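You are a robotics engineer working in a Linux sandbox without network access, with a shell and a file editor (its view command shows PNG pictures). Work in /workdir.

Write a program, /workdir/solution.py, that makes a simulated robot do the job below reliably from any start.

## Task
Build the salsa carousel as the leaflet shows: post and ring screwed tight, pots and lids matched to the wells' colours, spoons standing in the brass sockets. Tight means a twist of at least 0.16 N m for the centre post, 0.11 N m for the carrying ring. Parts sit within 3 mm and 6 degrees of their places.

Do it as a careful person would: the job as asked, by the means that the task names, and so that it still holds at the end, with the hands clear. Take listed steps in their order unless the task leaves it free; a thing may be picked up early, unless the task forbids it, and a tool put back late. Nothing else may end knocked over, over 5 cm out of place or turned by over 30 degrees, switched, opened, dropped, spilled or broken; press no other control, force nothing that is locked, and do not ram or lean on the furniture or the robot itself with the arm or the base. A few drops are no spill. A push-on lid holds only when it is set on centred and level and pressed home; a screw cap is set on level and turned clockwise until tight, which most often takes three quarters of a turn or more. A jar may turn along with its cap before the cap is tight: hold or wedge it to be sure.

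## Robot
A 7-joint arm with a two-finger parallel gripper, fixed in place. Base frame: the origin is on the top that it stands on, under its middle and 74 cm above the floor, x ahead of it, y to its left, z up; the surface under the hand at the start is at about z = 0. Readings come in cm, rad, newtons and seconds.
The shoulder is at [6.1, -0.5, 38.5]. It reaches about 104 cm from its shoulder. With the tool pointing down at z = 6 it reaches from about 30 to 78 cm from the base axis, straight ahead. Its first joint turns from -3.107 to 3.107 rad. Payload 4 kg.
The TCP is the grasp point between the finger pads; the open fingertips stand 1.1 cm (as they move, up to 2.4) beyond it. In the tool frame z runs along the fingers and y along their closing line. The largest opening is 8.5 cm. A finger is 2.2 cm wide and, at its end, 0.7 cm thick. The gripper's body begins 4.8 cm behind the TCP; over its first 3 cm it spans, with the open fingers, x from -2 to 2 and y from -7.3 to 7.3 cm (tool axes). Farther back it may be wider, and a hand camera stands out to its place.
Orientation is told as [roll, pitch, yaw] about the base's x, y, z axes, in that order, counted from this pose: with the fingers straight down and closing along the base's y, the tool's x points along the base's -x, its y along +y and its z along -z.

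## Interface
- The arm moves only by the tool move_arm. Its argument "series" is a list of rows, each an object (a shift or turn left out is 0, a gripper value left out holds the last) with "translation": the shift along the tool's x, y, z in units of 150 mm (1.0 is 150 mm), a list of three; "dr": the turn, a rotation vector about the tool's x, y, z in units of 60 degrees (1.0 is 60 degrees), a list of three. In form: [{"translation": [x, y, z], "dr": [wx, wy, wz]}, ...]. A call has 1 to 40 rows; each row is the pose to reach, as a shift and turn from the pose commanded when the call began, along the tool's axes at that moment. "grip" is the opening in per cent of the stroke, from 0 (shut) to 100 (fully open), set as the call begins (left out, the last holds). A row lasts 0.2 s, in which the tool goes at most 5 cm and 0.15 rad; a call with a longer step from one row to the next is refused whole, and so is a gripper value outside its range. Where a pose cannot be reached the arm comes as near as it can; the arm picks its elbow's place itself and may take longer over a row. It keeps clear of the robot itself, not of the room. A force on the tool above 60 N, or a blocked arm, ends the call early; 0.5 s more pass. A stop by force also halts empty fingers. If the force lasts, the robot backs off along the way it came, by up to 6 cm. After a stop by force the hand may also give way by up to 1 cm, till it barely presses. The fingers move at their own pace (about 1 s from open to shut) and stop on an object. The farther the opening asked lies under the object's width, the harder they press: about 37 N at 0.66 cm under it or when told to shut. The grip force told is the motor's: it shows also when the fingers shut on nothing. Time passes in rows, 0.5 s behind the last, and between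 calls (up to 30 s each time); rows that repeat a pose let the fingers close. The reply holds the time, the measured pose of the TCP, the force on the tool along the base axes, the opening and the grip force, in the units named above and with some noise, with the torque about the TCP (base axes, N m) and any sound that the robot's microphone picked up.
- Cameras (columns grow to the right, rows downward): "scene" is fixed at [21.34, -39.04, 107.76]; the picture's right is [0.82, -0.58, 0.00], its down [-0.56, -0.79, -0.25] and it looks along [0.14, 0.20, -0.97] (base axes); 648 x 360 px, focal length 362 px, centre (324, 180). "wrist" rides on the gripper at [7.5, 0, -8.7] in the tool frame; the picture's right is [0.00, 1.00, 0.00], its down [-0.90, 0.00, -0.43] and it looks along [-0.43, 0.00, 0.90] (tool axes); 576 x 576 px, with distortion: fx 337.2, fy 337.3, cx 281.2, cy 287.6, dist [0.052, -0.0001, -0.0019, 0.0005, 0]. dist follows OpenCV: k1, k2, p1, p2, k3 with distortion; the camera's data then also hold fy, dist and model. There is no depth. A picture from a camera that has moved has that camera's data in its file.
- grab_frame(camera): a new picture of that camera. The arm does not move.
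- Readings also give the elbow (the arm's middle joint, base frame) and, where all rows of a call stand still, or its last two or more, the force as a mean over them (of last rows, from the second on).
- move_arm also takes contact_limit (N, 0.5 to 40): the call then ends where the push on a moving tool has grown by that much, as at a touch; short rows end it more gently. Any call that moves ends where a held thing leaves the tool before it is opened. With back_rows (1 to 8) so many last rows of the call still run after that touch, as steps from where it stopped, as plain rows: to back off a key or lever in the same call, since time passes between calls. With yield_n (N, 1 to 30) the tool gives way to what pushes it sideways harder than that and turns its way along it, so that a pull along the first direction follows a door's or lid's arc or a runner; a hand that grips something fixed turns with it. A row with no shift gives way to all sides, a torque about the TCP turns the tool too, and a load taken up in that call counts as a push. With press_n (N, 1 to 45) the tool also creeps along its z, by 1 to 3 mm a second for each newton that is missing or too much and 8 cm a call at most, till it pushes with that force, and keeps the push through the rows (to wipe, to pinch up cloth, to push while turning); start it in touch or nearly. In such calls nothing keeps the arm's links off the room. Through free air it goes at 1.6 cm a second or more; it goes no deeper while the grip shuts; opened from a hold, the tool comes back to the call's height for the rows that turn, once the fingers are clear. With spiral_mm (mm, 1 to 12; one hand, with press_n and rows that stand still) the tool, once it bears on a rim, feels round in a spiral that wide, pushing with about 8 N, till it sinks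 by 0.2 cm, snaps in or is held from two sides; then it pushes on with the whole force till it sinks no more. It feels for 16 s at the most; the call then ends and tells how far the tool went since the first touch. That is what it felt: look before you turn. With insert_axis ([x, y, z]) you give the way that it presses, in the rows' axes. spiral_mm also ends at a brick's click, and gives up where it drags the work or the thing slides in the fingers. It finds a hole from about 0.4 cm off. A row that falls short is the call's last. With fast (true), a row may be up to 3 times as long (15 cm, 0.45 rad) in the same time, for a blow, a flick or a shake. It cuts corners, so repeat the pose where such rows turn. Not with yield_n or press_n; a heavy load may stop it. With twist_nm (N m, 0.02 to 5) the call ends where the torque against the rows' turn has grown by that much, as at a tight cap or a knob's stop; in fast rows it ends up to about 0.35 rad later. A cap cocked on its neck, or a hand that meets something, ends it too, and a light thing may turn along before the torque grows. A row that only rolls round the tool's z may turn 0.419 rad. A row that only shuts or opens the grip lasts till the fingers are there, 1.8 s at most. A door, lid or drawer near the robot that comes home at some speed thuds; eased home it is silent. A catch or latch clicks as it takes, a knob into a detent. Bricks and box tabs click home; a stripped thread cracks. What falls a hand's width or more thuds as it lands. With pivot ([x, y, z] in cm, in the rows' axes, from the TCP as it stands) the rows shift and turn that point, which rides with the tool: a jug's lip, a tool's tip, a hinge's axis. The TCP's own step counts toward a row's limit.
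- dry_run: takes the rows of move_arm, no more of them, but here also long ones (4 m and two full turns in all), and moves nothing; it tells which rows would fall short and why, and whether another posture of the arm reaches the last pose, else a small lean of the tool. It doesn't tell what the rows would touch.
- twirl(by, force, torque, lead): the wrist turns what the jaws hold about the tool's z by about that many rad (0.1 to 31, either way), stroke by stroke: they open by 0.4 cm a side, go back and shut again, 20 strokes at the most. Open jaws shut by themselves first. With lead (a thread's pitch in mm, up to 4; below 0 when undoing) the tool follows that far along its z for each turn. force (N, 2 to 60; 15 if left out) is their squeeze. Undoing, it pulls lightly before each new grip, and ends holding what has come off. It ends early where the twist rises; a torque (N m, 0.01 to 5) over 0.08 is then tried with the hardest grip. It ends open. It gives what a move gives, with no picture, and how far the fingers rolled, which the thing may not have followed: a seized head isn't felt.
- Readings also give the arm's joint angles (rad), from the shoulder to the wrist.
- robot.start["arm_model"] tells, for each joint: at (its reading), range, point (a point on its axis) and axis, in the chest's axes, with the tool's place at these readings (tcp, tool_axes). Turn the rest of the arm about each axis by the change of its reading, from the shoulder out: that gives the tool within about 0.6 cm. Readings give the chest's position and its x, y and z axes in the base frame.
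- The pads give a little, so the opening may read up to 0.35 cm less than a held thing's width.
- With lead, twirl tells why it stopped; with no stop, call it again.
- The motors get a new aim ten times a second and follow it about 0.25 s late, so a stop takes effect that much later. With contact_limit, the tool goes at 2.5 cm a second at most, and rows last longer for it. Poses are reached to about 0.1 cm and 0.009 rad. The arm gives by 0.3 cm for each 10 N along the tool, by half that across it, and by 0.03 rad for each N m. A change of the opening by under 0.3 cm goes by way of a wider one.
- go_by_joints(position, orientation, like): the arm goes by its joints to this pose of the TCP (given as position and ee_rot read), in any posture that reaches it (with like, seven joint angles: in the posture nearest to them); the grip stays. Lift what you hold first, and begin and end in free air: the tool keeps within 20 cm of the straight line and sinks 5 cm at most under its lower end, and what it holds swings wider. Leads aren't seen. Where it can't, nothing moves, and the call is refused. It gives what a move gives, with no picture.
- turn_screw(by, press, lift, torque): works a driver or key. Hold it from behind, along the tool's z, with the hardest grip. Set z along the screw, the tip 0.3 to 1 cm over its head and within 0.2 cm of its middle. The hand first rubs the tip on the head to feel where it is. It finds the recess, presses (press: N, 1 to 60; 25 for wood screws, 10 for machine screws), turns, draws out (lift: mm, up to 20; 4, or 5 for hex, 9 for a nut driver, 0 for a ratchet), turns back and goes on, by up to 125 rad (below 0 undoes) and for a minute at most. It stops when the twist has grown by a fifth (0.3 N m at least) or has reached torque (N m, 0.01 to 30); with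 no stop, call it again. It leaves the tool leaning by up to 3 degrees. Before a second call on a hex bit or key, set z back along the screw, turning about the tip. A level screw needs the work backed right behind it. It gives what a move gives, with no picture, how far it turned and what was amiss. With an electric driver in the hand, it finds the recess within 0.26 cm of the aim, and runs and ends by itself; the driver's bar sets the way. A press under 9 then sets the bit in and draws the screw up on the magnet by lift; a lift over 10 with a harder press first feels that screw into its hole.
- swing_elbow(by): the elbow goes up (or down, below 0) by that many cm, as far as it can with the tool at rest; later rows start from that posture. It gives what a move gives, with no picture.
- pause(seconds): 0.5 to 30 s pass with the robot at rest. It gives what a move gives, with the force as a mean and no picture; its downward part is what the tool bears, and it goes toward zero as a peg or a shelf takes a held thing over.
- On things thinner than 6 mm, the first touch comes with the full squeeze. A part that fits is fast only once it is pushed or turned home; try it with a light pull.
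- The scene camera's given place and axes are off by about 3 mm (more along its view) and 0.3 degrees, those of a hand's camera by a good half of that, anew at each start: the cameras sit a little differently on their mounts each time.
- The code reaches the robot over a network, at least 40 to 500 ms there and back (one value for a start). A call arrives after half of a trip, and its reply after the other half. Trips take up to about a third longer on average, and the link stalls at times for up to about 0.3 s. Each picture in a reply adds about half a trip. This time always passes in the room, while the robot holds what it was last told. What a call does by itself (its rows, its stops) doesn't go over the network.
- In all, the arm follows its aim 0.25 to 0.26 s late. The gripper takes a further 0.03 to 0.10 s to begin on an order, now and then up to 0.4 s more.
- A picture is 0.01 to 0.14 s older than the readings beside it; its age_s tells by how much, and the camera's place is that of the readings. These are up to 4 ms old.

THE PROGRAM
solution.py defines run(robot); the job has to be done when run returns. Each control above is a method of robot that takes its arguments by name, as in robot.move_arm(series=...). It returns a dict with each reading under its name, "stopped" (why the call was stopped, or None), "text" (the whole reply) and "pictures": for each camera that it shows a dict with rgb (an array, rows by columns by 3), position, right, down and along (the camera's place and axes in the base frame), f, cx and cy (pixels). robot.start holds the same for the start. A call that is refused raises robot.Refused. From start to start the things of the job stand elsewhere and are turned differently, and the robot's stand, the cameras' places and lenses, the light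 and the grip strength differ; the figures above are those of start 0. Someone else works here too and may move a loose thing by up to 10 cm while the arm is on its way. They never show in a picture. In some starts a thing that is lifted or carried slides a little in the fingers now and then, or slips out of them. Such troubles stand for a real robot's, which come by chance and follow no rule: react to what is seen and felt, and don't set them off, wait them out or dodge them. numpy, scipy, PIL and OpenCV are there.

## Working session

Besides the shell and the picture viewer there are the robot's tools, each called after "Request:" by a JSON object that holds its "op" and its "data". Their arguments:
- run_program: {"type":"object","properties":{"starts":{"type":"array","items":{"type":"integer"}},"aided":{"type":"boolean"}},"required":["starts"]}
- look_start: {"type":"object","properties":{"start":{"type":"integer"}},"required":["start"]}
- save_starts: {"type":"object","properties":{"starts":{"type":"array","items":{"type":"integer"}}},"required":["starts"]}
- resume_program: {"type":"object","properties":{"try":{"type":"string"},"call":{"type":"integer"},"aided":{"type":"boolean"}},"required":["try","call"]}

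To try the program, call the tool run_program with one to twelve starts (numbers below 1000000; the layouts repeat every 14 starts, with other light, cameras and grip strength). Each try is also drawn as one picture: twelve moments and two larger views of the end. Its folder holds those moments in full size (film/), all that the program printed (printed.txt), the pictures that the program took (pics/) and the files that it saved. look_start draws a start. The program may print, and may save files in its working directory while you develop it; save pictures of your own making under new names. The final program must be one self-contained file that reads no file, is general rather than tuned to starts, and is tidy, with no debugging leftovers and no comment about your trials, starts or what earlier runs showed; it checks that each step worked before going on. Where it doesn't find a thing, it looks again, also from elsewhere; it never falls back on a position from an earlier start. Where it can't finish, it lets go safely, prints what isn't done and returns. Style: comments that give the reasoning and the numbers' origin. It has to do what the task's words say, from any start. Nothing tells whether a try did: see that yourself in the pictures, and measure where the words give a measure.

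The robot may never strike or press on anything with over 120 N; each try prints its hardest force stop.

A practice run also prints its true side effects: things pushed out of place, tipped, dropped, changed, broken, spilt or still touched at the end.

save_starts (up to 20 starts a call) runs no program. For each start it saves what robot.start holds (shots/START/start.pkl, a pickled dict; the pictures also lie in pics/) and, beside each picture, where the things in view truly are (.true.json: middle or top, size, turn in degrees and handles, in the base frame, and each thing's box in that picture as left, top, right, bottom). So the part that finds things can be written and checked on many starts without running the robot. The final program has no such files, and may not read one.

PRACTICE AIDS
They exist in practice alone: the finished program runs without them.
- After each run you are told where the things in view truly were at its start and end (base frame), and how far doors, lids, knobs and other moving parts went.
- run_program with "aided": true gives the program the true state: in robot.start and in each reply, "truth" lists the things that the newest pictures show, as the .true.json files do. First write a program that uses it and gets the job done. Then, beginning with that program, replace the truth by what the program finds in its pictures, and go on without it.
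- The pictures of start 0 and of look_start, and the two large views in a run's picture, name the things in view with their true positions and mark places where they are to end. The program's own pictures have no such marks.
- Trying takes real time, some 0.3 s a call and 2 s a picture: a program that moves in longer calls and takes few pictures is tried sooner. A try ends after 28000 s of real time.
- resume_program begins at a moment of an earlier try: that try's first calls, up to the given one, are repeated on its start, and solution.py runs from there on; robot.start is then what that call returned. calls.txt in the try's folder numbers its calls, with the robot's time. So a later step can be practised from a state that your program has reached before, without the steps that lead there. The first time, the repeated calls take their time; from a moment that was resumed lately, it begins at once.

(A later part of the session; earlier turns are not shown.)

```bash
cd /workdir && sed -n 1,520p solution.py
```

```text
"""Builds the salsa carousel: bearing ring, turntable, centre post, carrying ring, pots, lids and spoons.

All places come from the wrist camera. Colours tell roughly where a thing is, and fitting its shape to the edges in
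the picture tells it to about a millimetre. Each part is measured again just before it is gripped, in the fingers
over its seat, and after it has been let go. It is lowered till touch, and the two screws are turned till the wrist
feels the twist. What has been moved or has fallen is searched for, stood up if need be, and fitted anew.

Lengths are in cm and angles in rad, in the base frame unless said otherwise.
"""
import collections
import copy
import functools
import itertools
import math

import cv2
import numpy as np
from scipy.spatial.transform import Rotation
from scipy.stats import qmc

PI = np.pi
UP = np.array([0.0, 0.0, 1.0])
TOOL_DOWN = np.diag([-1.0, 1.0, -1.0])  # the tool's axes at roll = pitch = yaw = 0


# ---------------------------------------------------------------- poses

def rot(vector):
    x, y, z = vector
    angle = max(math.sqrt(x * x + y * y + z * z), 1e-12)
    skew = np.array([[0, -z, y], [z, 0, -x], [-y, x, 0]]) / angle
    return np.eye(3) + math.sin(angle) * skew + (1 - math.cos(angle)) * skew @ skew


def rotvec(matrix):
    return Rotation.from_matrix(matrix).as_rotvec()


def rot_z(angle):
    return rot([0.0, 0.0, angle])


def wrap(angle):
    return (angle + PI) % (2 * PI) - PI


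def unit(vector):
    return vector / np.maximum(np.linalg.norm(vector, axis=-1, keepdims=True), 1e-12)


def heading(vector):
    return np.arctan2(vector[1], vector[0])


def level(angle):
    return np.array([np.cos(angle), np.sin(angle), 0.0])


def swing(way):
    """The shortest turn from straight down to that direction, as a rotation vector."""
    x, y, z = way
    return np.array([y, -x, 0]) * math.atan2(math.hypot(x, y), -z) / max(math.hypot(x, y), 1e-12)


class Pose:
    """A place p and axes R. a * b chains poses, a(points) maps points, a + v shifts in the base frame."""

    def __init__(self, p=(0, 0, 0), R=np.eye(3)):
        self.p, self.R = np.array(p, float), np.array(R, float)

    def __mul__(self, other):
        return Pose(self(other.p), self.R @ other.R)

    def __add__(self, shift):
        return Pose(self.p + shift, self.R)

    def __call__(self, points):
        return np.asarray(points, float) @ self.R.T + self.p

    def inv(self):
        return Pose(-self.R.T @ self.p, self.R.T)

    def nudged(self, twist):
        """Shifted by twist[:3] along its own axes and turned by twist[3:] about them."""
        return self * Pose(twist[:3], rot(twist[3:]))

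    def toward(self, other, share):
        return Pose(self.p + share * (other.p - self.p), self.R @ rot(share * rotvec(self.R.T @ other.R)))

    def distance(self, other):
        return np.linalg.norm(other.p - self.p)

    def angle(self, other):
        return np.arccos(np.clip((np.sum(self.R * other.R) - 1) / 2, -1, 1))

    @property
    def yaw(self):
        return heading(self.R[:, 0])

    @property
    def tilt(self):
        return np.arccos(np.clip(self.R[2, 2], -1, 1))


def upright(x, y, z=0.0, yaw=0.0):
    return Pose((x, y, z), rot_z(yaw))


def spin(angle):
    return Pose(R=rot_z(angle))


def flat(point):
    return point * (1, 1, 0)


def best(options):
    """The option whose first item, its worth, is highest."""
    return max(options, key=lambda option: option[0])


# ---------------------------------------------------------------- shapes

MESH = 0.4  # cm between the points that stand for a surface


def circle(r, z, count=None):
    count = count or max(8, int(2 * PI * r / 0.25))
    a = (np.arange(count) + 0.5) * 2 * PI / count
    return np.c_[r * np.cos(a), r * np.sin(a), np.full(count, z)]


class Lathe:
    """A turned body. Its profile of (r, z) runs outward along the bottom, up, and inward over the top."""

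    CELL = 0.02

    def __init__(self, profile, at=(0, 0, 0), axes=np.eye(3), crease=0.6):
        self.profile = np.array(profile, float)
        self.at, self.axes = np.array(at, float), np.array(axes, float)
        self.back = np.linalg.inv(self.axes)
        self.runs = np.roll(self.profile, -1, 0) - self.profile
        self.normals = unit(self.runs[:, ::-1] * [1, -1])
        bend = np.arctan2(self.runs[:, 1], self.runs[:, 0])
        self.sharp = wrap(bend - np.roll(bend, 1)) > crease
        self.low, high = self.profile[:, 1].min(), self.profile[:, 1].max()
        wide = self.profile[:, 0].max()
        self.middle = self.outward([0, 0, (self.low + high) / 2])
        self.reach = np.hypot(wide, (high - self.low) / 2) * np.linalg.norm(self.axes, 2)
        # The section, shrunk a little so that a ray that grazes the body counts as free.
        section = np.zeros((int((high - self.low) / self.CELL) + 5, int(wide / self.CELL) + 3), np.uint8)
        cv2.fillPoly(section, [np.int32(np.round((self.profile - [0, self.low]) / self.CELL + [0, 2]))], 1)
        self.section = cv2.erode(section, np.ones((5, 5), np.uint8)).astype(bool)

    def outward(self, points):
        return np.asarray(points, float) @ self.axes.T + self.at

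    def holds(self, points):
        q = (points - self.at) @ self.back.T
        row = np.clip((q[..., 2] - self.low) / self.CELL + 2.5, 0, self.section.shape[0] - 1)
        col = np.minimum(np.hypot(q[..., 0], q[..., 1]) / self.CELL + 0.5, self.section.shape[1] - 1)
        return self.section[row.astype(int), col.astype(int)]

    def edges(self, eye):
        """Points on the creases and on the outline as seen from eye, and the edges' directions there."""
        eye = self.back @ (eye - self.at)
        points, ways = [], []
        for k, ((r, z), (nr, nz)) in enumerate(zip(self.profile, self.normals)):
            if r > 0:
                ring = circle(r, z)
                out, rise = ring[:, :2] @ eye[:2] / r - r, eye[2] - z
                front, before = nr * out + nz * rise > 0, self.normals[k - 1] @ [out, rise + 0 * out] > 0
                ring = ring[(front | before) if self.sharp[k] else (front != before)]
                points.append(ring)
                ways.append(np.cross(UP, ring))
            # A cone's outline lies at the two bearings where its normal is square to the line of sight.
            dr, dz = self.runs[k]
            if abs(nr) > 1e-3 and r + r + dr > 0:
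                cosine = (r - nz * (eye[2] - z) / nr) / max(np.hypot(*eye[:2]), 1e-6)
                count = int(np.ceil(np.hypot(dr, dz) / 0.25))
                for side in (1, -1) if abs(cosine) < 1 else ():
                    e = level(heading(eye) + side * np.arccos(cosine))
                    way = e * dr + UP * dz
                    points.append(e * r + UP * z + np.outer((np.arange(count) + 0.5) / count, way))
                    ways.append(np.tile(way, (count, 1)))
        return self.outward(np.vstack(points)), unit(np.vstack(ways) @ self.axes.T)

    def skin(self):
        """Points all over the surface."""
        return self.outward(np.vstack([circle(*(start + t * run), max(4, int(2 * PI * (start + t * run)[0] / MESH)))
                                       for start, run in zip(self.profile, self.runs)
                                       for t in np.arange(0, 1, 1 / np.ceil(np.linalg.norm(run) / MESH + 1e-6))]))


class Mark(Lathe):
    """A painted circle or the mouth of a recess: an edge without a body."""

    def __init__(self, r, z, at=(0, 0, 0)):
        super().__init__([(r, z - 0.01), (r, z), (r - 0.01, z)], at)
        self.sharp = np.array([False, True, False])

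    def edges(self, eye):
        ring = circle(*self.profile[1])
        return self.outward(ring), unit(np.cross(UP, ring))


class Box:
    def __init__(self, low, high):
        low, high = np.array(low, float), np.array(high, float)
        self.middle, self.half = (low + high) / 2, (high - low) / 2
        self.reach = np.linalg.norm(self.half)

    def holds(self, points):
        return np.all(np.abs(points - self.middle) < self.half - 0.04, -1)

    def edges(self, eye):
        points, ways = [], []
        for k in range(3):
            along = np.arange(0.12 - self.half[k], self.half[k], 0.25)
            for signs in ((0, 1, 1), (0, 1, -1), (0, -1, 1), (0, -1, -1)):
                points.append(self.middle + np.roll(signs, k) * self.half + np.outer(along, np.eye(3)[k]))
                ways.append(np.tile(np.eye(3)[k], (len(along), 1)))
        return np.vstack(points), np.vstack(ways)

    def skin(self):
        grid = np.stack(np.meshgrid(*[np.linspace(-h, h, int(2 * h / MESH) + 2) for h in self.half]), -1)
        grid = grid.reshape(-1, 3)
        return self.middle + grid[np.any(np.abs(grid) > self.half - 1e-6, 1)]


def edges_of(bodies, eye):
    return map(np.vstack, zip(*[body.edges(eye) for body in bodies]))


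def hidden(points, eye, things):
    """Which points lie behind one of the (bodies, pose) things, by walking along the lines of sight."""
    result = np.zeros(len(points), bool)
    for bodies, pose in things:
        local = pose.inv()
        start = local(points)
        rays = unit(local(eye) - start)
        for body in bodies:
            if isinstance(body, Mark):
                continue
            ahead = np.sum((body.middle - start) * rays, 1)
            chord2 = body.reach ** 2 - np.sum((body.middle - start) ** 2, 1) + ahead ** 2
            chord = np.sqrt(np.maximum(chord2, 0))
            near = np.flatnonzero((chord2 > 0) & (ahead + chord > 0) & ~result)
            if len(near):
                steps = np.maximum(ahead - chord, 0.1)[near, None] + np.arange(0, 2 * body.reach, 0.16)
                result[near] = body.holds(start[near, None] + steps[..., None] * rays[near, None]).any(1)
    return result


# ---------------------------------------------------------------- the hand

def fingertip(width):
    """How far the fingertips stand beyond the TCP: they swing on 5.7 cm links, from 2.4 shut to 1.1 open."""
    return 2.4 - 5.7 + np.sqrt(5.7 ** 2 - max(width / 2 - 0.63, 0) ** 2)


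def hand_prisms(width):
    """The gripper as convex (y, z) outlines, each with its half thickness along the tool's x."""
    y, tip = width / 2, fingertip(width)
    angle = np.arcsin(min((y - 0.57) / 5.75, 1)) + 0.1
    knuckle = np.array([3.06, -8.35]) + 3.17 * level(0.68 - angle)[:2]
    side = [([(y, tip), (y + 0.75, tip), (y + 1.4, tip - 2.2), (y + 1.4, tip - 3.75), (y, tip - 3.75)], 1.1),
            ([(y + 0.1, tip - 3.75), (y + 1.4, tip - 3.2), (y + 3.2, tip - 4.8), knuckle + (0.7, 0),
              (3.0, -9.0), (0.6, -7.7)], 1.95)]
    palm = np.array([(-3.7, -6.3), (3.7, -6.3), (3.7, -14), (-3.7, -14)]), 3.5
    return [(np.array(outline) * (s, 1), half) for outline, half in side for s in (1, -1)] + [palm]


def hand_corners(width):
    return [np.vstack([np.c_[np.full(len(outline), x), outline] for x in (-half, half)])
            for outline, half in hand_prisms(width)]


@functools.lru_cache(None)
def hand_skin(width):
    """Points on the fingers, the palm, the last link and the camera, in the tool's axes."""
    points = []
    for outline, half in hand_prisms(width)[:-1]:
        for a, b in zip(outline, np.roll(outline, -1, 0)):
            yz = np.linspace(a, b, int(np.linalg.norm(b - a) / 0.6) + 2)
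            points += [np.c_[np.full(len(yz), x), yz] for x in np.linspace(-half, half, int(half / 0.3) + 2)]
    points += [circle(r, -6.3 if r < 4 else -7, int(9 * r)) for r in np.linspace(0.8, 5.3, 6)]
    points += [circle(5.3, z, 24) for z in range(-10, -34, -3)]
    points.append(Box((3, -4.6, -12), (10, 4.6, -7.5)).skin()[::5])
    return np.vstack(points)


def hand_axes(yaw, pitch=0.0):
    """Fingers down, closing across yaw; the camera stands out against yaw. Pitch leans the hand toward yaw."""
    return rot_z(yaw) @ rot([0, pitch, 0]) @ TOOL_DOWN


# ---------------------------------------------------------------- pictures

def sample(image, uv):
    flat = np.float32(uv).reshape(-1, 2)
    padded = np.zeros((-(-len(flat) // 1024) * 1024, 2), np.float32)  # remap takes no maps over 32767 long
    padded[:len(flat)] = flat
    found = cv2.remap(image, padded.reshape(-1, 1024, 2), None, cv2.INTER_LINEAR, borderMode=cv2.BORDER_CONSTANT)
    return found.reshape((-1,) + image.shape[2:])[:len(flat)].reshape(uv.shape[:-1] + image.shape[2:])


def camera_of(picture):
    u, _, vt = np.linalg.svd(np.array([picture['right'], picture['down'], picture['along']], float).T)
    return Pose(picture['position'], u @ vt)


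class View:
    """A picture of the wrist camera, freed of its lens's distortion.

    mount is the correction of the camera's given place, shared by all views. free marks what the hand doesn't hide.
    """

    def __init__(self, picture, tool, width, mount):
        self.given, self.tool, self.mount = camera_of(picture), tool, mount
        self.lens = np.array([[picture['f'], 0, picture['cx']], [0, picture.get('fy', picture['f']), picture['cy']],
                              [0, 0, 1]])
        rgb = np.float32(picture['rgb'])
        maps = cv2.initUndistortRectifyMap(self.lens, np.array(picture.get('dist', np.zeros(5)), float), None,
                                           self.lens, rgb.shape[1::-1], cv2.CV_32FC1)
        self.soft = np.maximum(cv2.remap(cv2.GaussianBlur(rgb, (0, 0), 0.6), *maps, cv2.INTER_LANCZOS4), 0)
        hand = cv2.remap(np.zeros(rgb.shape[:2], np.uint8), *maps, cv2.INTER_NEAREST, borderValue=1)
        for corners in hand_corners(width):
            corners[:, 2] = np.maximum(corners[:, 2], -8.0)  # the rest lies behind the camera
            cv2.fillConvexPoly(hand, cv2.convexHull(np.int32(np.clip(self.project(tool(corners)), -3000, 3000))), 1)
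        hand[[0, -1]] = hand[:, [0, -1]] = 1
        self.free = np.float32(1 - cv2.dilate(hand, np.ones((9, 9), np.uint8)))
        self.paints = None

    @property
    def camera(self):
        return self.given.nudged(self.mount)

    def project(self, points):
        q = self.camera.inv()(points) @ self.lens.T
        return q[..., :2] / np.maximum(q[..., 2:], 1e-3)

    def pixels(self, places, points):
        """The flat index of the pixel of each place + each point. What is out of view falls on the picture's border."""
        camera, (height, width) = self.camera, self.free.shape
        a, b = (np.float32(self.lens @ (array @ camera.R).T) for array in (places - camera.p, points))
        scale = 1 / np.maximum(a[2, :, None] + b[2], 1e-3)
        u, v = (np.int32(np.clip((a[k, :, None] + b[k]) * scale + 0.5, 0, end - 1))
                for k, end in enumerate((width, height)))
        return v * width + u

    def shows(self, points):
        return sample(self.free, self.project(points)) > 0.99

    def from_hand(self):
        """The same view in the tool's axes."""
        view = copy.copy(self)
        view.given = self.tool.inv() * self.given
        return view


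# ---------------------------------------------------------------- fitting shapes to edges

class Trace:
    """The edges that a shape at a pose should show in a view, and the picture's contrast across each of them."""

    STEP = 0.5   # pixels between samples across an edge
    FAINT = 0.012  # change of log brightness per pixel: about twice what wood grain gives

    def __init__(self, view, bodies, pose, others, span, ends=None):
        self.view = view
        eye = view.camera.p
        points, ways = edges_of(bodies, pose.inv()(eye))
        keep = np.flatnonzero(view.shows(pose(points)))
        keep = keep[~hidden(pose(points[keep]), eye, [(bodies, pose)] + list(others))]
        self.points, ways = points[keep], ways[keep]
        self.uv = view.project(pose(self.points))
        along = view.project(pose(self.points + 0.05 * ways)) - self.uv
        # An edge that runs along the line of sight is short in the picture and counts for little.
        self.weight = np.minimum(np.linalg.norm(along, axis=1) * 5 / 3.0, 1)
        if ends:
            self.weight[ends(*self.points.T)] *= 5
        along = unit(along)
        self.normal = along[:, ::-1] * (1, -1)
        self.offsets = np.arange(-span - 1, span + 1.1, self.STEP)
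        if not len(keep):
            self.contrast = np.zeros((0, len(self.offsets)))
            return
        line = self.uv[:, None] + self.offsets[:, None] * self.normal[:, None]
        strip = sum(sample(view.soft, line + t * along[:, None]) for t in (-1.2, 0, 1.2)) / 3
        self.contrast = np.linalg.norm(np.gradient(strip, self.STEP, axis=1), axis=2) / np.sqrt(3)
        # Taken as a share of the brightness there, an edge is as strong in the shade as in the light.
        self.contrast *= (sample(view.free, line) > 0.99) / (strip.mean((1, 2))[:, None] + 30)

    def shift(self, pose):
        """How many pixels each edge point moves across its edge when the shape takes this pose."""
        return np.sum((self.view.project(pose(self.points)) - self.uv) * self.normal, 1)

    def support(self, shifts):
        """How much edge there is at these shifts; the last axis runs over the points."""
        c = self.contrast
        crest = c - 0.35 * (np.roll(c, 4, 1) + np.roll(c, -4, 1))  # favours sharp edges over shading
        worth = np.clip(crest, 0, None)
        worth = worth / (worth + 2 * self.FAINT) * self.weight[:, None]
        worth[:, [0, -1]] = 0
        index = np.clip(np.rint((shifts - self.offsets[0]) / self.STEP), 0, len(self.offsets) - 1).astype(int)
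        return worth[np.arange(len(c)), index].sum(-1)

    def crests(self, within):
        """For each point the sub-pixel place of the best edge within so many pixels, and the trust in it."""
        c = self.contrast
        peak = np.zeros_like(c)
        peak[:, 1:-1] = c[:, 1:-1] * (c[:, 1:-1] >= c[:, :-2]) * (c[:, 1:-1] > c[:, 2:]) * (c[:, :-2] * c[:, 2:] > 0)
        rank = np.sqrt(peak) * (peak > self.FAINT) * np.clip(1 - (self.offsets / within) ** 2 / 2, 0, None)
        rows, k = np.arange(len(c)), np.clip(rank.argmax(1), 1, c.shape[1] - 2)
        left, top, right = c[rows, k - 1], c[rows, k], c[rows, k + 1]
        place = self.offsets[k] + self.STEP * np.clip((left - right) / (2 * (left + right - 2 * top) - 1e-9), -1, 1)
        return place, (rank[rows, k] > 0) * top / (top + 2 * self.FAINT) * self.weight


def solve(residuals, prior, scales):
    """Robust Gauss-Newton from zero. residuals(x) gives (pixels, trust); prior is the spread expected of x.

    In each round, residuals over that round's scale count for less.
    """
    x = np.zeros(len(prior))
    r, trust = residuals(x)
    jacobian = np.array([(residuals(step)[0] - r) / 1e-4 for step in np.eye(len(x)) * 1e-4]).T
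    for scale in scales:
        weight = trust / (1 + ((r + jacobian @ x) / scale) ** 2)
        x = -np.linalg.solve(jacobian.T * weight @ jacobian + np.diag(np.asarray(prior, float) ** -2.0),
                             jacobian.T * weight @ r)
    return x


def twists(pose, frame, spans):
    """Moves of a part along and about the axes of frame, by spans (x, y, z, then the turns), in its own axes."""
    local = frame.inv() * pose
    moves = np.diag(np.array(spans, float))[np.flatnonzero(spans)]
    return np.c_[(moves[:, :3] + np.cross(moves[:, 3:], local.p)) @ local.R, moves[:, 3:] @ local.R]


Fit = collections.namedtuple('Fit', 'pose support count')


def fit(views, bodies, pose, spans, frame=None, others=(), ends=None):
    """Moves a shape onto the edges in the views, searching within spans along and about the axes of frame.

    ends(x, y, z) picks out the short edges that alone place a long thing along its length; they count five times.
    The result tells what share of its visible edges the pictures bear out, and how many points of them are in view.
    """
    free = twists(pose, frame or Pose(pose.p), spans)

    def traces(span):
        made = [Trace(view, bodies, pose, others, span, ends) for view in views]
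        return [trace for trace in made if len(trace.points) > 3]

    def slopes(trace):
        return np.array([trace.shift(pose.nudged(1e-3 * twist)) * 1e3 for twist in free])

    # Coarse: score a spread of moves against the contrast profiles, twice, the second time more finely.
    spread = qmc.Halton(len(free), scramble=False).random(500 * len(free)) * 2 - 1
    spread[0] = 0
    nearest = min(np.linalg.norm(view.camera.p - pose(bodies[0].middle)) for view in views)
    for scale in 1.0, 0.3:
        seen = traces(min(40.0, 3 + scale * 450 / nearest * max(*spans[:3], 4 * max(spans[3:]))))
        if not seen:
            return Fit(pose, 0.0, 0)
        score = sum(trace.support(scale * spread @ slopes(trace)) for trace in seen)
        pose = pose.nudged(scale * spread[np.argmax(score * (1 - 0.03 * scale * np.sum(spread ** 2, 1)))] @ free)
    # Fine: least squares on the nearest crests.
    for within in 2.0, 1.2:
        seen = traces(3)
        if not seen:
            return Fit(pose, 0.0, 0)
        place, trust = map(np.concatenate, zip(*[trace.crests(within) for trace in seen]))

        def residuals(x):
            return np.concatenate([trace.shift(pose.nudged(x @ free)) for trace in seen]) - place, trust

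        x = solve(residuals, np.full(len(free), 0.5), [0.6] * 4)
        left = residuals(x)[0]
        pose = pose.nudged(x @ free)
    weight = np.concatenate([trace.weight for trace in seen])
    return Fit(pose, np.average((trust > 0) & (np.abs(left) < 0.9), weights=weight), weight.sum())


def calibrate(views, things):
    """Corrects the camera's mount, shared by the views, together with the places of the (bodies, pose) things."""
    mount, poses = views[0].mount, [pose for _, pose in things]
    slide = np.eye(6)[[0, 1, 5]]
    for slack in 0.9, 0.25:
        # Each view is first fitted by itself, so that the right edges are matched however far off the mount is.
        seen = []
        for (k, (bodies, _)), view in itertools.product(enumerate(things), views):
            others = things[:k] + things[k + 1:]
            alone = fit([view], bodies, poses[k], (slack, slack, 0, 0, 0, 0), others=others)
            if alone.support > 0.6 and alone.count > 25:
                seen.append((k, Trace(view, bodies, alone.pose, others, 4)))
        if not seen:
            break
        place, trust = map(np.concatenate, zip(*[trace.crests(1.5) for _, trace in seen]))
        before = mount.copy()

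        def placed(x):
            mount[:] = before + x[:6]
            return [pose.nudged(step @ slide) for pose, step in zip(poses, x[6:].reshape(-1, 3))]

        def residuals(x):
            moved = placed(x)
            return np.concatenate([trace.shift(moved[k]) for k, trace in seen]) - place, trust

        prior = [0.2] * 3 + [0.005] * 3 + [0.3, 0.3, 0.02] * len(things)
        poses = placed(solve(residuals, prior, np.geomspace(30, 0.6, 12)))
    return poses


# ---------------------------------------------------------------- the kit

WOOD, DARK, WHITE, BROWN, RED, GREEN, YELLOW, CLAY, OPEN = (1 << k for k in range(9))
```

```bash
cd /workdir && sed -n 520,1020p solution.py
```

```text
WOOD, DARK, WHITE, BROWN, RED, GREEN, YELLOW, CLAY, OPEN = (1 << k for k in range(9))
COLOURS = {'yellow': YELLOW, 'red': RED, 'green': GREEN}  # the order of the wells, anticlockwise
GLAZES = dict(COLOURS, red=RED | CLAY)                     # in the shade, red glaze looks like clay
WELLS = [6.2 * level(k * 2 * PI / 3) for k in range(3)]   # in the turntable's axes, x toward the yellow well
SOCKETS = [7.4 * level((k + 0.5) * 2 * PI / 3) for k in range(3)]
ROUND = 24                                                 # a round part is tried at so many turns
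LEANS = (0, -0.1, -0.2, -0.3, 0.15)                        # pitches of the hand that keep it off the post
ANY_TILT = np.linspace(0, PI, 13)
LONG_TILT = np.r_[0, PI / 2 + 0.15 * np.arange(-9, 6)]     # a long thin thing hardly stands on its head
HOLES = [np.array([x, 0.0, 0.0]) for x in (-6, 0, 6)]     # in the spoon block


def rings(*sizes, count=12):
    return np.vstack([circle(r, z, count) for r, z in sizes])


def row_of(xs, ys, z):
    return np.array([(x, y, z) for x in xs for y in ys], float)


class Part:
    """A thing of the kit: origin in the middle of its underside, z up. Sizes are in cm, from close-up pictures.

    probes: (paints, points) where the upright part shows one of these paints, or none of them if negative.
    paints: what it may look like from any side.     alike: how many turns about z look the same.
    coat: (paints, points) that tell it from others of its shape, if not all of its surface does.
    tilts: the tilts at which it may come to rest.    steady: the tilt from which it drops back upright.
    height, girth: where it is gripped from above, across one of the yaws, and how wide it is there.
    waists: heights to grip it at from any side.      handles: (use, grip, width) to drag it by, if it has no waists.
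    depth: from first overlapping its seat till it rests there.
    travel, torque: how far its thread then draws it down, and the twist that the task calls tight.
    """

    def __init__(self, name, bodies, probes, paints, coat=None, alike=ROUND, tilts=(0,), steady=0.0,
                 height=0.0, girth=0.0, yaws=(0,), pitches=(0,), waists=(), handles=(),
                 depth=0.0, travel=0.0, torque=0.0):
        self.name, self.bodies, self.probes, self.paints, self.alike = name, bodies, probes, paints, alike
        self.tilts, self.steady, self.girth, self.waists, self.depth = tilts, steady, girth, waists, depth
        self.handles, self.travel, self.torque = handles, travel, torque
        self.grips = [Pose((0, 0, height), hand_axes(yaw, pitch)) for yaw in yaws for pitch in pitches]
        self.skin = np.vstack([body.skin() for body in bodies if not isinstance(body, Mark)])
        self.coat = coat or (paints, self.skin)
        self.radius = np.hypot(self.skin[:, 0], self.skin[:, 1]).max()
        self.middle = self.skin[:, 2].max() / 2 * UP
        self.size = max(self.radius, self.middle[2])
        self.base = self.offset = None  # what carries it (None: nothing that moves), and its pose on that
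        self.last = None                # where it was before it got lost

    @property
    def pose(self):
        if self.base is None or self.offset is None:
            return self.offset
        return self.base.pose and self.base.pose * self.offset

    @property
    def fallen(self):
        """Whether it tilts too far to be gripped from above."""
        return bool(self.waists) and self.pose.tilt > 0.45

    def put(self, pose, base=None):
        self.base, self.offset = base, base.pose.inv() * pose if base else pose

    def lose(self):
        self.last, self.base, self.offset = self.pose or self.last, None, None

    def rides_on(self, other):
        return isinstance(self.base, Part) and (self.base is other or self.base.rides_on(other))

    def end_on(self, offset):
        """Whether, so held, a long part points its top at the camera and shows too little to be measured."""
        return self.tilts is LONG_TILT and offset.R[0, 2] > 0.17

    def spins(self):
        return [spin(k * 2 * PI / self.alike) for k in range(self.alike)]

    def attitudes(self):
        """The ways it may stand or lie, so closely spaced that its ends move by some 7 mm from one to the next."""
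        for tilt in self.tilts:
            ways = np.linspace(0, 2 * PI, int(2 * PI * abs(np.sin(tilt)) * self.size / 0.7) + 1, False)
            turns = (0, PI / 2) if tilt else np.arange(0, 2 * PI / self.alike, 0.7 / self.radius)
            for way, turn in itertools.product(ways, (0,) if self.alike == ROUND else turns):
                yield rot_z(way) @ rot([0, tilt, 0]) @ rot_z(turn)


def make_foot():
    disc = Lathe([(0, 0), (7.8, 0), (7.98, 0.4), (7.98, 1.15), (7.7, 1.35), (0, 1.8)], crease=PI)
    spindle = Lathe([(0, 1.5), (0.6, 1.5), (0.6, 6.53), (0.39, 6.63), (0.39, 7.7), (0.3, 7.8), (0, 7.8)], crease=1)
    probes = [(DARK, rings((4, 1.6), (7.3, 1.4))), (-DARK, rings((9, 0.5), count=24))]
    return Part('foot', [disc, spindle], probes, DARK)


def make_bearing():
    body = Lathe([(0.65, 0), (2.32, 0), (2.37, 0.05), (2.37, 0.95), (2.32, 1), (0.65, 1)], crease=1)
    probes = [(YELLOW, rings((1.2, 1), (1.9, 1))), (-YELLOW, rings((3, 0.5))), (-YELLOW, rings((0.15, 1), count=4))]
    return Part('bearing ring', [body], probes, YELLOW, tilts=ANY_TILT[:7], steady=1.0,
                height=2.4, girth=4.7, waists=(0.5,), depth=6.0)


def make_turntable():
    bodies = [Lathe([(0.65, 0), (9.7, 0), (9.81, 0.15), (9.81, 1.38), (9.7, 1.48), (0.65, 1.48)], crease=1.2),
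              Lathe([(0.63, 1.2), (1.77, 1.2), (1.77, 3.61), (0.63, 3.61)])]
    bodies += [Mark(r, 1.48, well) for well in WELLS for r in (3.2, 2.51)]
    bodies += [Lathe([(0.56, 1.2), (0.89, 1.2), (0.89, 3.86), (0.56, 3.86)], socket) for socket in SOCKETS]
    probes = [(BROWN, rings((1.2, 3.6), (9.4, 1.4))), (-BROWN, rings((11, 0.7), count=18))]
    probes += [(paint, rings((2.8, 1.5), (1.2, 1.2), count=6) + well) for paint, well in zip(COLOURS.values(), WELLS)]
    handles = [(0, Pose(socket + 4.6 * UP, hand_axes(k * PI / 8)), 1.78) for socket in SOCKETS for k in range(16)]
    return Part('turntable', bodies, probes, BROWN | RED | GREEN | YELLOW, alike=1, tilts=np.arange(12) * 0.07,
                height=4.2, girth=3.5, yaws=np.arange(24) * PI / 12, handles=handles, depth=5.0)


def make_post():
    wood = Lathe([(0, 0), (1.48, 0), (1.5, 1.69), (1.08, 2.42), (1.08, 3.63), (1.39, 5.1), (1.4, 7.62), (1.09, 8.57),
                  (0, 8.57)])
    stud = Lathe([(0, 8.3), (0.29, 8.3), (0.29, 9.42), (0.22, 9.54), (0, 9.54)], crease=PI)
    probes = [(WHITE, rings((0.08, 9.3), count=3)), (WOOD, rings((0.9, 8), (0.9, 5), (1, 1), count=6)),
              (WOOD, rings((2.5, 0)))]
    return Part('centre post', [wood, stud], probes, WOOD, tilts=LONG_TILT, steady=0.12,
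                height=7.2, girth=2.8, waists=(6.3, 4.0, 1.0), depth=0.8, travel=0.5, torque=0.16)


def make_ring():
    base = Lathe([(0, 0), (1.08, 0), (1.08, 1.23), (0.35, 1.8), (0, 1.8)])
    on_edge = rot([PI / 2, 0, 0])  # the loop stands in the part's xz plane
    loop = Lathe(circle(0.29, 0, 12)[:, :2] + (1.68, 0), (0, 0, 3.36), on_edge)
    probes = [(YELLOW, rings((0.5, 1.2), count=6)), (YELLOW, circle(1.68, 0, 12) @ on_edge.T + 3.36 * UP),
              (WOOD, rings((2.0, 0), (2.8, 0)))]
    return Part('carrying ring', [base, loop], probes, YELLOW, alike=2, tilts=ANY_TILT[:10], steady=0.25,
                height=4.2, girth=0.6, waists=(3.36, 0.7), depth=0.65, travel=0.35, torque=0.11)


def make_pot(colour):
    body = Lathe([(0, 0), (2.28, 0), (2.28, 0.65), (2.9, 1.9), (3.0, 2.5), (2.93, 4.4), (2.99, 5.26), (2.64, 5.26),
                  (2.64, 2.8), (1.8, 0.8), (0, 0.8)], crease=1.7)
    paint = COLOURS[colour]
    probes = [(CLAY, rings((1, 5.2), (2.1, 5.2), count=8)), (-CLAY, rings((3.4, 5.2))),
              (paint, rings((2.87, 5.2), count=24))]
    band = [Mark(2.99, 3.29), Mark(2.96, 4.07)]
    outside = rings((1.4, 0), (2.2, 0.4), (2.45, 1.3), (2.85, 2.5), (2.85, 4.7), (2.82, 5.26), count=24)
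    return Part(colour + ' pot', [body, Mark(2.64, 5.26)] + band, probes, paint | CLAY, (GLAZES[colour], outside),
                tilts=ANY_TILT, steady=0.4, height=4.6, girth=5.9, pitches=LEANS, waists=(3.2,), depth=0.7)


def make_lid(colour):
    body = Lathe([(0, 0), (2.4, 0), (2.4, 0.69), (2.98, 0.69), (2.98, 0.99), (0.7, 1.76), (0.65, 2.2), (0.88, 2.37),
                  (0.88, 3.26), (0.7, 3.42), (0, 3.42)], crease=1.4)
    paint = COLOURS[colour]
    probes = [(paint, rings((1.6, 1.5), (2.6, 1.1))), (WOOD, rings((3.8, 0.6))),
              (paint, rings((0.2, 1.7), (0.3, 3.2), count=4))]
    return Part(colour + ' lid', [body], probes, GLAZES[colour], tilts=ANY_TILT, steady=0.9,
                height=4.2, girth=1.75, pitches=LEANS, waists=(0.85, 2.8), depth=0.7)


def make_block():
    bodies = [Box((-8, -1.8, 0), (8, 1.8, 3))] + [Mark(0.55, 3, hole) for hole in HOLES]
    along = np.linspace(-7.3, 7.3, 9)
    probes = [(BROWN, row_of(along, (-1.2, 1.2), 3)), (WOOD, row_of(along, (-3.8, 3.8), 1)),
              (WOOD, row_of((-10, 10), (-1.5, 0, 1.5), 1))]
    return Part('spoon block', bodies, probes, BROWN, alike=2)


def make_spoon(number):
    """The bowl is hollow toward the part's x."""
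    handle = Lathe([(0, 0), (0.39, 0), (0.5, 0.22), (0.5, 7.58), (0, 7.58)])
    bowl = Lathe([(0, -0.77), (0.56, -0.77), (1.14, -0.5), (1.4, 0), (0, 0)], (0.385, 0, 9.46),
                 [(0, 0, 1), (1, 0, 0), (0, 1.27, 0)], crease=1)
    return Part('spoon %d' % number, [handle, bowl], [], WOOD, alike=1, tilts=LONG_TILT, steady=0.1,
                height=10.9, girth=0.8, yaws=(PI / 2, -PI / 2), pitches=(0, -0.25, 0.25),
                waists=(6.0, 4.5, 3.0, 9.5, 1.2), depth=2.45)


def make_leaflet():
    """An A3 page on a stand; the origin is in the middle of its foot and it leans back toward y by 27 degrees."""
    along = np.linspace(-20.3, 20.3, 15)
    margins = np.vstack([row_of((-20.6, 20.6), (0.51 * z,), z) for z in (2, 4, 6, 8)])
    page = Part('leaflet', [Box((-21, 0, 0), (21, 19.3, 0.5))],
                [(WHITE, row_of(along, (0.25,), 0.5)), (WOOD, row_of(along, (-1.2,), 0)), (WHITE, margins),
                 (-WHITE, row_of((-22.5, 22.5), (0, 0.5, 1), 0.3))], WHITE, alike=1)
    page.skin[:, 2] = np.minimum(page.skin[:, 1] / 0.47 + 1, 27)
    return page


# ---------------------------------------------------------------- finding things by their colours

def tints(view):
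    """Red and blue against green, and brightness, all as logarithms."""
    log = np.log(view.soft + 4)
    return log[..., 0] - log[..., 1], log[..., 2] - log[..., 1], log[..., 1]


def table_tint(views):
    """The table's commonest tint: the reference that takes out the light's colour cast."""
    maps = [np.dstack(tints(view)[:2]) for view in views]
    # The leaflet may fill a view, but within 48 cm of the robot most of what there is to see is table.
    near = rings(*[(r, 0) for r in range(28, 48)], count=300)
    rough = np.median(np.vstack([sample(tint, view.project(near[view.shows(near)]))
                                 for tint, view in zip(maps, views)]), 0)
    rest = np.vstack([tint[view.free > 0] for tint, view in zip(maps, views)]) - rough
    counts = cv2.GaussianBlur(np.histogram2d(*rest.T, 21, [(-0.105, 0.105)] * 2)[0], (0, 0), 1.5)
    return rough + 0.01 * (np.array(np.unravel_index(counts.argmax(), counts.shape)) - 10)


def paint_map(view, table):
    """For each pixel the paints that it may be. The bounds lie midway between the kit's colours and the table's."""
    u, v, light = tints(view)
    u, v = u - table[0], v - table[1]
    bare = (np.abs(u) < 0.05) & (np.abs(v) < 0.07) & (view.free > 0)
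    light = light - (np.percentile(light[bare], 60) if bare.sum() > 500 else np.log(160))
    grey = (u < -0.05) & (u > -0.28) & (v > 0.13)
    paints = (WOOD * ((np.abs(u) < 0.09) & (v > -0.24) & (v < 0.12) & (light > -0.55))
              + DARK * (grey & (light < -0.45)) + WHITE * (grey & (light > -0.55))
              + BROWN * ((u > 0) & (u < 0.28) & (v > -0.2) & (v < 0.22) & (light < -0.38))
              + RED * ((u > 0.22) & (v > -0.05) & (light > -1.3)) + GREEN * (u < -0.25)
              + YELLOW * ((v < -0.26) & (u > -0.1) & (u < 0.27) & (light > -0.8))
              + CLAY * ((u > 0.25) & (v < 0.08) & (light < -0.75)))
    return np.uint16((paints + OPEN) * (view.free > 0))


def paints_at(view, places, points):
    return view.paints.take(view.pixels(places, points))


def likeness(views, probes, places, axes):
    """How well the colours suit a part at each of the places: the geometric mean of its probes' shares of hits."""
    result = np.ones(len(places))
    for paint, points in probes:
        alive = np.flatnonzero(result > 0)
        hits, seen = np.zeros(len(alive)), np.zeros(len(alive))
        for view in views:
            paints = paints_at(view, places[alive], points @ axes.T)
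            seen += (paints > 0).sum(1)
            hits += ((paints > 0) & ((paints & abs(paint) > 0) == (paint > 0))).sum(1)
        # One view can be fooled by what lies behind, so hits count fully only if a second one has some too.
        share = hits / np.maximum(seen, min(1.5, 0.8 * len(views)) * len(points))
        result[alive] *= np.where(share > 0.12, share, 0)
    return result ** (1 / len(probes))


def candidates(views, part, places, most=6):
    """The best upright poses of a part at the places, by colour alone."""
    paint, points = part.probes[0]
    middle = points[np.argsort(np.hypot(points[:, 0], points[:, 1]))[:3]] * (0.5, 0.5, 1)
    places = places[np.any([paints_at(view, places, middle) & paint for view in views], (0, 2))]
    count = 1 if part.alike == ROUND else int(2 * PI * max(part.radius, 3) / part.alike / 0.9)
    turns = [rot_z(k * 2 * PI / part.alike / count) for k in range(count)]
    scores = np.array([likeness(views, part.probes, places, axes) for axes in turns])
    found, left = [], scores.max(0)
    while len(found) < most and left.size and left.max() > max([0.4] + [0.7 * score for score, _ in found]):
        k = left.argmax()
        found.append((left[k], Pose(places[k], turns[scores[:, k].argmax()])))
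        left[np.linalg.norm(places - places[k], axis=1) < max(2, part.radius)] = 0
    return found


# ---------------------------------------------------------------- finding a thing however it lies

WAYS = 8  # directions of edges that are told apart


def edge_maps(view, known):
    """For each direction, how clear an edge runs near each pixel. The known (bodies, pose) things' are left out."""
    dx, dy = (cv2.Sobel(view.soft, -1, *order, scale=1 / 8) / (view.soft.mean(2, keepdims=True) + 30)
              for order in ((1, 0), (0, 1)))
    xx, xy, yy = (dx * dx).mean(2), (dx * dy).mean(2), (dy * dy).mean(2)
    clear = view.free / (xx + yy + (2.5 * Trace.FAINT) ** 2)
    for k, (bodies, pose) in enumerate(known):
        for u, v in np.int32(Trace(view, bodies, pose, known[:k] + known[k + 1:], 0).uv + 0.5):
            cv2.circle(clear, (int(u), int(v)), 2, 0, -1)
    maps = []
    for angle in np.arange(WAYS) * 2 * PI / WAYS:
        along = np.clip(((yy - xx) * np.cos(angle) - 2 * xy * np.sin(angle)) * clear, 0, None) ** 2
        maps.append(cv2.GaussianBlur(cv2.dilate(np.float32(along), np.ones((5, 5), np.uint8)), (0, 0), 1.5))
    return np.array(maps)


def thinned(points, count):
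    return points[np.linspace(0, len(points) - 1, min(count, len(points))).astype(int)]


def paint_share(views, part, middles, axes):
    """How much of the part would show its own paints, with its middle at each of the places."""
    points = 0.8 * (thinned(part.skin, 14) - part.middle) @ axes.T
    paints = np.array([paints_at(view, middles, points) for view in views])
    return np.sum(paints & part.paints > 0, (0, 2)) / np.maximum(np.sum(paints > 0, (0, 2)), 20)


def coat_share(views, part, pose, others):
    """How much of what the views would show of the part's coat has its colour. All pots are clay inside."""
    paints, coat, hits = part.coat[0], pose(thinned(part.coat[1], 200)), [0]
    for view in views:
        seen = coat[view.shows(coat) & ~hidden(coat, view.camera.p, [(part.bodies, pose)] + others)]
        hits.extend(paints_at(view, seen, np.zeros((1, 3)))[:, 0] & paints > 0)
    return np.mean(hits)


def outline_share(views, maps, part, middles, axes):
    """How much of the part's outline the pictures would show, with its middle at each of the places."""
    total, seen, whole, centre = 0, 0, 0, middles.mean(0)
    for view, edge_map in zip(views, maps):
        eye = (view.camera.p - centre) @ axes + part.middle
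        points, ways = (thinned(array, 70) for array in edges_of(part.bodies, eye))
        keep = ~hidden(points, eye, [(part.bodies, Pose())])
        points, ways = (points[keep] - part.middle) @ axes.T, ways[keep] @ axes.T
        runs = view.project(centre + points + 0.1 * ways) - view.project(centre + points)
        way = np.rint(heading(runs.T) * WAYS / PI).astype(int) % WAYS
        pixels = view.pixels(middles, points)
        total = total + edge_map.take(pixels + np.int32(way * view.free.size)).sum(1)
        seen, whole = seen + view.free.take(pixels).sum(1), whole + len(points)
    return total / np.maximum(seen, 0.6 * whole)


def rummage(views, part, known, resting):
    """Tries the part at every attitude and at every place that resting(axes) gives for its middle."""
    maps, rough = [edge_maps(view, known) for view in views], []
    for axes in part.attitudes():
        middles = resting(axes)
        share = paint_share(views, part, middles, axes)
        middles, share = middles[share > 0.35], np.minimum(share[share > 0.35], 0.7)
        if len(middles):
            score = outline_share(views, maps, part, middles, axes) * share
            rough += [(score[k], Pose(middles[k], axes) * Pose(-part.middle)) for k in np.argsort(-score)[:4]]
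    picks = []
    for _, pose in sorted(rough, key=lambda option: -option[0])[:400]:
        apart = [np.linalg.norm(pose(part.skin[::40]) - other(part.skin[::40]), axis=1).mean() for other in picks]
        if min(apart, default=9) > 1.0 and len(picks) < 20:
            picks.append(pose)
    return picks


def overlap(part, pose, things):
    """How much of the part's core would lie inside the (bodies, pose) things."""
    core = pose(part.middle + 0.8 * (thinned(part.skin, 60) - part.middle))
    return np.mean(np.any([body.holds(place.inv()(core)) for bodies, place in things for body in bodies], 0))


def fit_freely(views, part, pose, others):
    """Fits a part that may have shifted or tilted any way by a few mm."""
    tilt = 0.5 / part.size
    turn = 0 if part.alike == ROUND else min(0.8 / part.radius, 0.3)
    return fit(views, part.bodies, pose, (0.4, 0.4, 0.5, tilt, tilt, turn), pose * Pose(part.middle), others)


def fit_any_turn(views, part, pose, others):
    """Fits a part that may have turned about its own axis. Colours tell apart what looks alike in outline."""
    count, options = max(8, int(2 * PI * part.radius / 1.7)), []
    for k in range(count // part.alike):
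        turned = pose * spin(k * 2 * PI / count)
        found = fit(views, part.bodies, turned, (0.4, 0.4, 0, 0, 0, PI / count), turned, others)
        hits = [np.mean(paints_at(view, found.pose.p[None], points @ found.pose.R.T) & paint > 0)
                for view in views for paint, points in part.probes if paint > 0]
        options.append((found.support + sum(hits) / max(len(hits), 1) + 0.04 * (k == 0), found))  # in doubt, as it was
    return best(options)[1]


# ---------------------------------------------------------------- the arm

# From the arm's model: its first axis, the shoulder, the links' lengths, and the wrist in the tool's axes.
BASE_AXIS, SHOULDER = np.array([6.0, 0.0, 0.0]), np.array([6.1, -0.5, 38.5])
UPPER_ARM, FOREARM, WRIST = 42.08, 31.44, np.array([0.0, 0.0, -30.95])
MAST = np.array([-5.4, 17.2, 0.0])  # a tube stands here on the robot's plate, too tall to pass over
LAST_BEARING = 1.7                  # up to here the arm stays in front of the mast
STROKE = 8.5
FAR_LEAN = 0.42  # up to this lean of the hand, the wrist's middle joint stays well within its range


class Trouble(Exception):
    """Something has not worked; the text says what."""


class Missing(Trouble):
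    """A thing has been looked for in vain all over the table."""


def bearing(point):
    return heading(point - BASE_AXIS)


def backed(tool, distance):
    return tool * Pose(-distance * UP)


def wrist_angles(pose):
    """The tool's lean and its twist, both counted from the bearing of the TCP. The last joint is at twist - pi."""
    axes = rot_z(-bearing(pose.p)) @ pose.R
    lean = swing(axes[:, 2])
    return lean, heading((rot(-lean) @ axes @ TOOL_DOWN)[:, 0]) % (2 * PI)


def mast_gap(pose):
    """The room between the mast (2.7 cm in radius) and the arm's links, the camera and the knuckles (5 cm each)."""
    links = np.linspace(BASE_AXIS, pose(WRIST), 12)
    points = np.vstack([links, pose([(6, 0, -10), (0, 2.5, -6), (0, -2.5, -6)])])
    return np.linalg.norm(flat(points - MAST), axis=1).min() - 7.7


def ease(pose):
    """How far from its limits the arm is at this pose, in cm or sixths of a rad; below 0 it should not go there.

    The elbow's range keeps the wrist 25.2 to 72.8 cm from the shoulder. The wrist's joints end at 3.05, 2.04 and
    3.05 rad and need some to spare, since the elbow's swivel adds to them.
    """
    reach = pose(WRIST) - SHOULDER
    span, twist = np.linalg.norm(reach), wrist_angles(pose)[1]
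    spare = [twist - 0.5, 2 * PI - 0.5 - twist]
    if pose.tilt < PI - FAR_LEAN:
        # A hand that leans far can bend the wrist to its end, or flip it over: work out its joints, elbow up.
        inner = np.arccos(np.clip((span ** 2 + FOREARM ** 2 - UPPER_ARM ** 2) / (2 * span * FOREARM), -1, 1))
        axes = (rot_z(heading(reach)) @ rot([0, np.arccos(reach[2] / span) + inner, 0])).T @ pose.R
        roll, bend, last = heading(axes[:, 2]), np.arccos(np.clip(axes[2, 2], -1, 1)), heading(axes[2])
        spare += [2.0 - abs(roll), bend - 0.3, 1.9 - bend, 2.6 - abs(last)]
    return min(span - 25.7, 72 - span, 6 * min(spare), mast_gap(pose))


def lengths(path, step, turn):
    """The way gone at each pose of a path, counted in steps of so many cm or turns of so many rad."""
    return np.cumsum([0] + [max(a.distance(b) / step, a.angle(b) / turn, 1e-6) for a, b in zip(path, path[1:])])


def legs(path, step):
    """Cuts a path into the rows of calls that start and end gently and turn by less than half a turn each."""
    gone = lengths(path, step, 0.14)
    calls = int(gone[-1] / 20) + 1
    t = np.linspace(0, 1, int(1.25 * gone[-1] / calls) + 2)[1:]
    for call in range(calls):
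        places = np.interp((call + (t + t * t * (3 - 2 * t)) / 2) * gone[-1] / calls, gone, range(len(path)))
        before = np.minimum(places.astype(int), len(path) - 2)
        yield [path[k].toward(path[k + 1], place - k) for k, place in zip(before, places)]


class Arm:
    """Keeps track of the commanded pose (aim), from which the rows count, and of the measured one (pose)."""

    def __init__(self, robot):
        self.robot = robot
        self.load, self.load_width = None, 0.0  # the part in the fingers
        self.mount, self.stuck = np.zeros(6), False
        self.read(robot.start)
        self.aim = self.pose
        self.camera = self.pose.inv() * camera_of(robot.start['pictures']['wrist'])

    def read(self, reply):
        self.reply, self.width, self.joints = reply, reply['gripper_width'], reply['joint angles']
        self.pose = Pose(reply['position'], Rotation.from_euler('xyz', reply['ee_rot']).as_matrix() @ TOOL_DOWN)

    def call(self, control, **arguments):
        try:
            self.read(getattr(self.robot, control)(**arguments))
        except self.robot.Refused as refusal:
            raise Trouble('the robot refused a move: %s' % refusal) from refusal

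    def look(self):
        picture = self.robot.grab_frame(camera='wrist')['pictures']['wrist']
        self.pose = camera_of(picture) * self.camera.inv()
        return View(picture, self.pose, self.width, self.mount)

    def rows(self, poses, touching=False, **options):
        """One call through the poses; tells whether it ran to its end."""
        start, steps = self.aim, [self.aim.inv() * pose for pose in poses]
        series = [{'translation': (step.p / 15).tolist(), 'dr': (rotvec(step.R) * 3 / PI).tolist()} for step in steps]
        self.call('move_arm', series=series, **options)
        self.aim, stop = poses[-1], self.reply['stopped'] or ''
        miss = self.pose.p - self.aim.p
        short = 'out of reach' in self.reply['text'] or np.linalg.norm(miss) > 0.8 or self.pose.angle(self.aim) > 0.1
        if "row's line" in stop:
            way = unit(self.aim.p - start.p)
            self.aim = self.aim + way * (miss @ way)
        elif stop or short:
            self.aim = self.pose
        elif 'press_n' in options:
            self.aim = self.aim + self.aim.R[:, 2] * (miss @ self.aim.R[:, 2])
        elif not touching:
            # In free air the arm scatters about its aim, so a part of each miss is the book-keeping's own error.
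            self.aim = self.aim.toward(self.pose, 0.3)
        self.check_load()
        return not (stop or short)

    def check_load(self):
        if self.load and self.width < self.load_width - 0.25:
            self.call('pause', seconds=1.0)  # empty fingers take that long to meet
            self.load_width = self.width
            if self.width < 0.15:
                self.load.lose()
                self.load = None
                raise Trouble('it slipped out of the fingers')

    def line(self, goal, step=3.0, **options):
        return all(self.rows(leg, **options) for leg in legs([self.aim, goal], step))

    def shift(self, way, **options):
        return self.line(self.aim + way, **options)

    def rise_to(self, height):
        if self.aim.p[2] < height - 0.1:
            self.shift((height - self.aim.p[2]) * UP)

    def settle(self, goal):
        """Goes to goal, and once more if the arm's scatter has left it over 0.6 mm off."""
        for _ in range(2):
            if self.pose.distance(goal) > 0.06 or self.pose.angle(goal) > 0.008:
                self.line(goal)

    def arc(self, goal):
```

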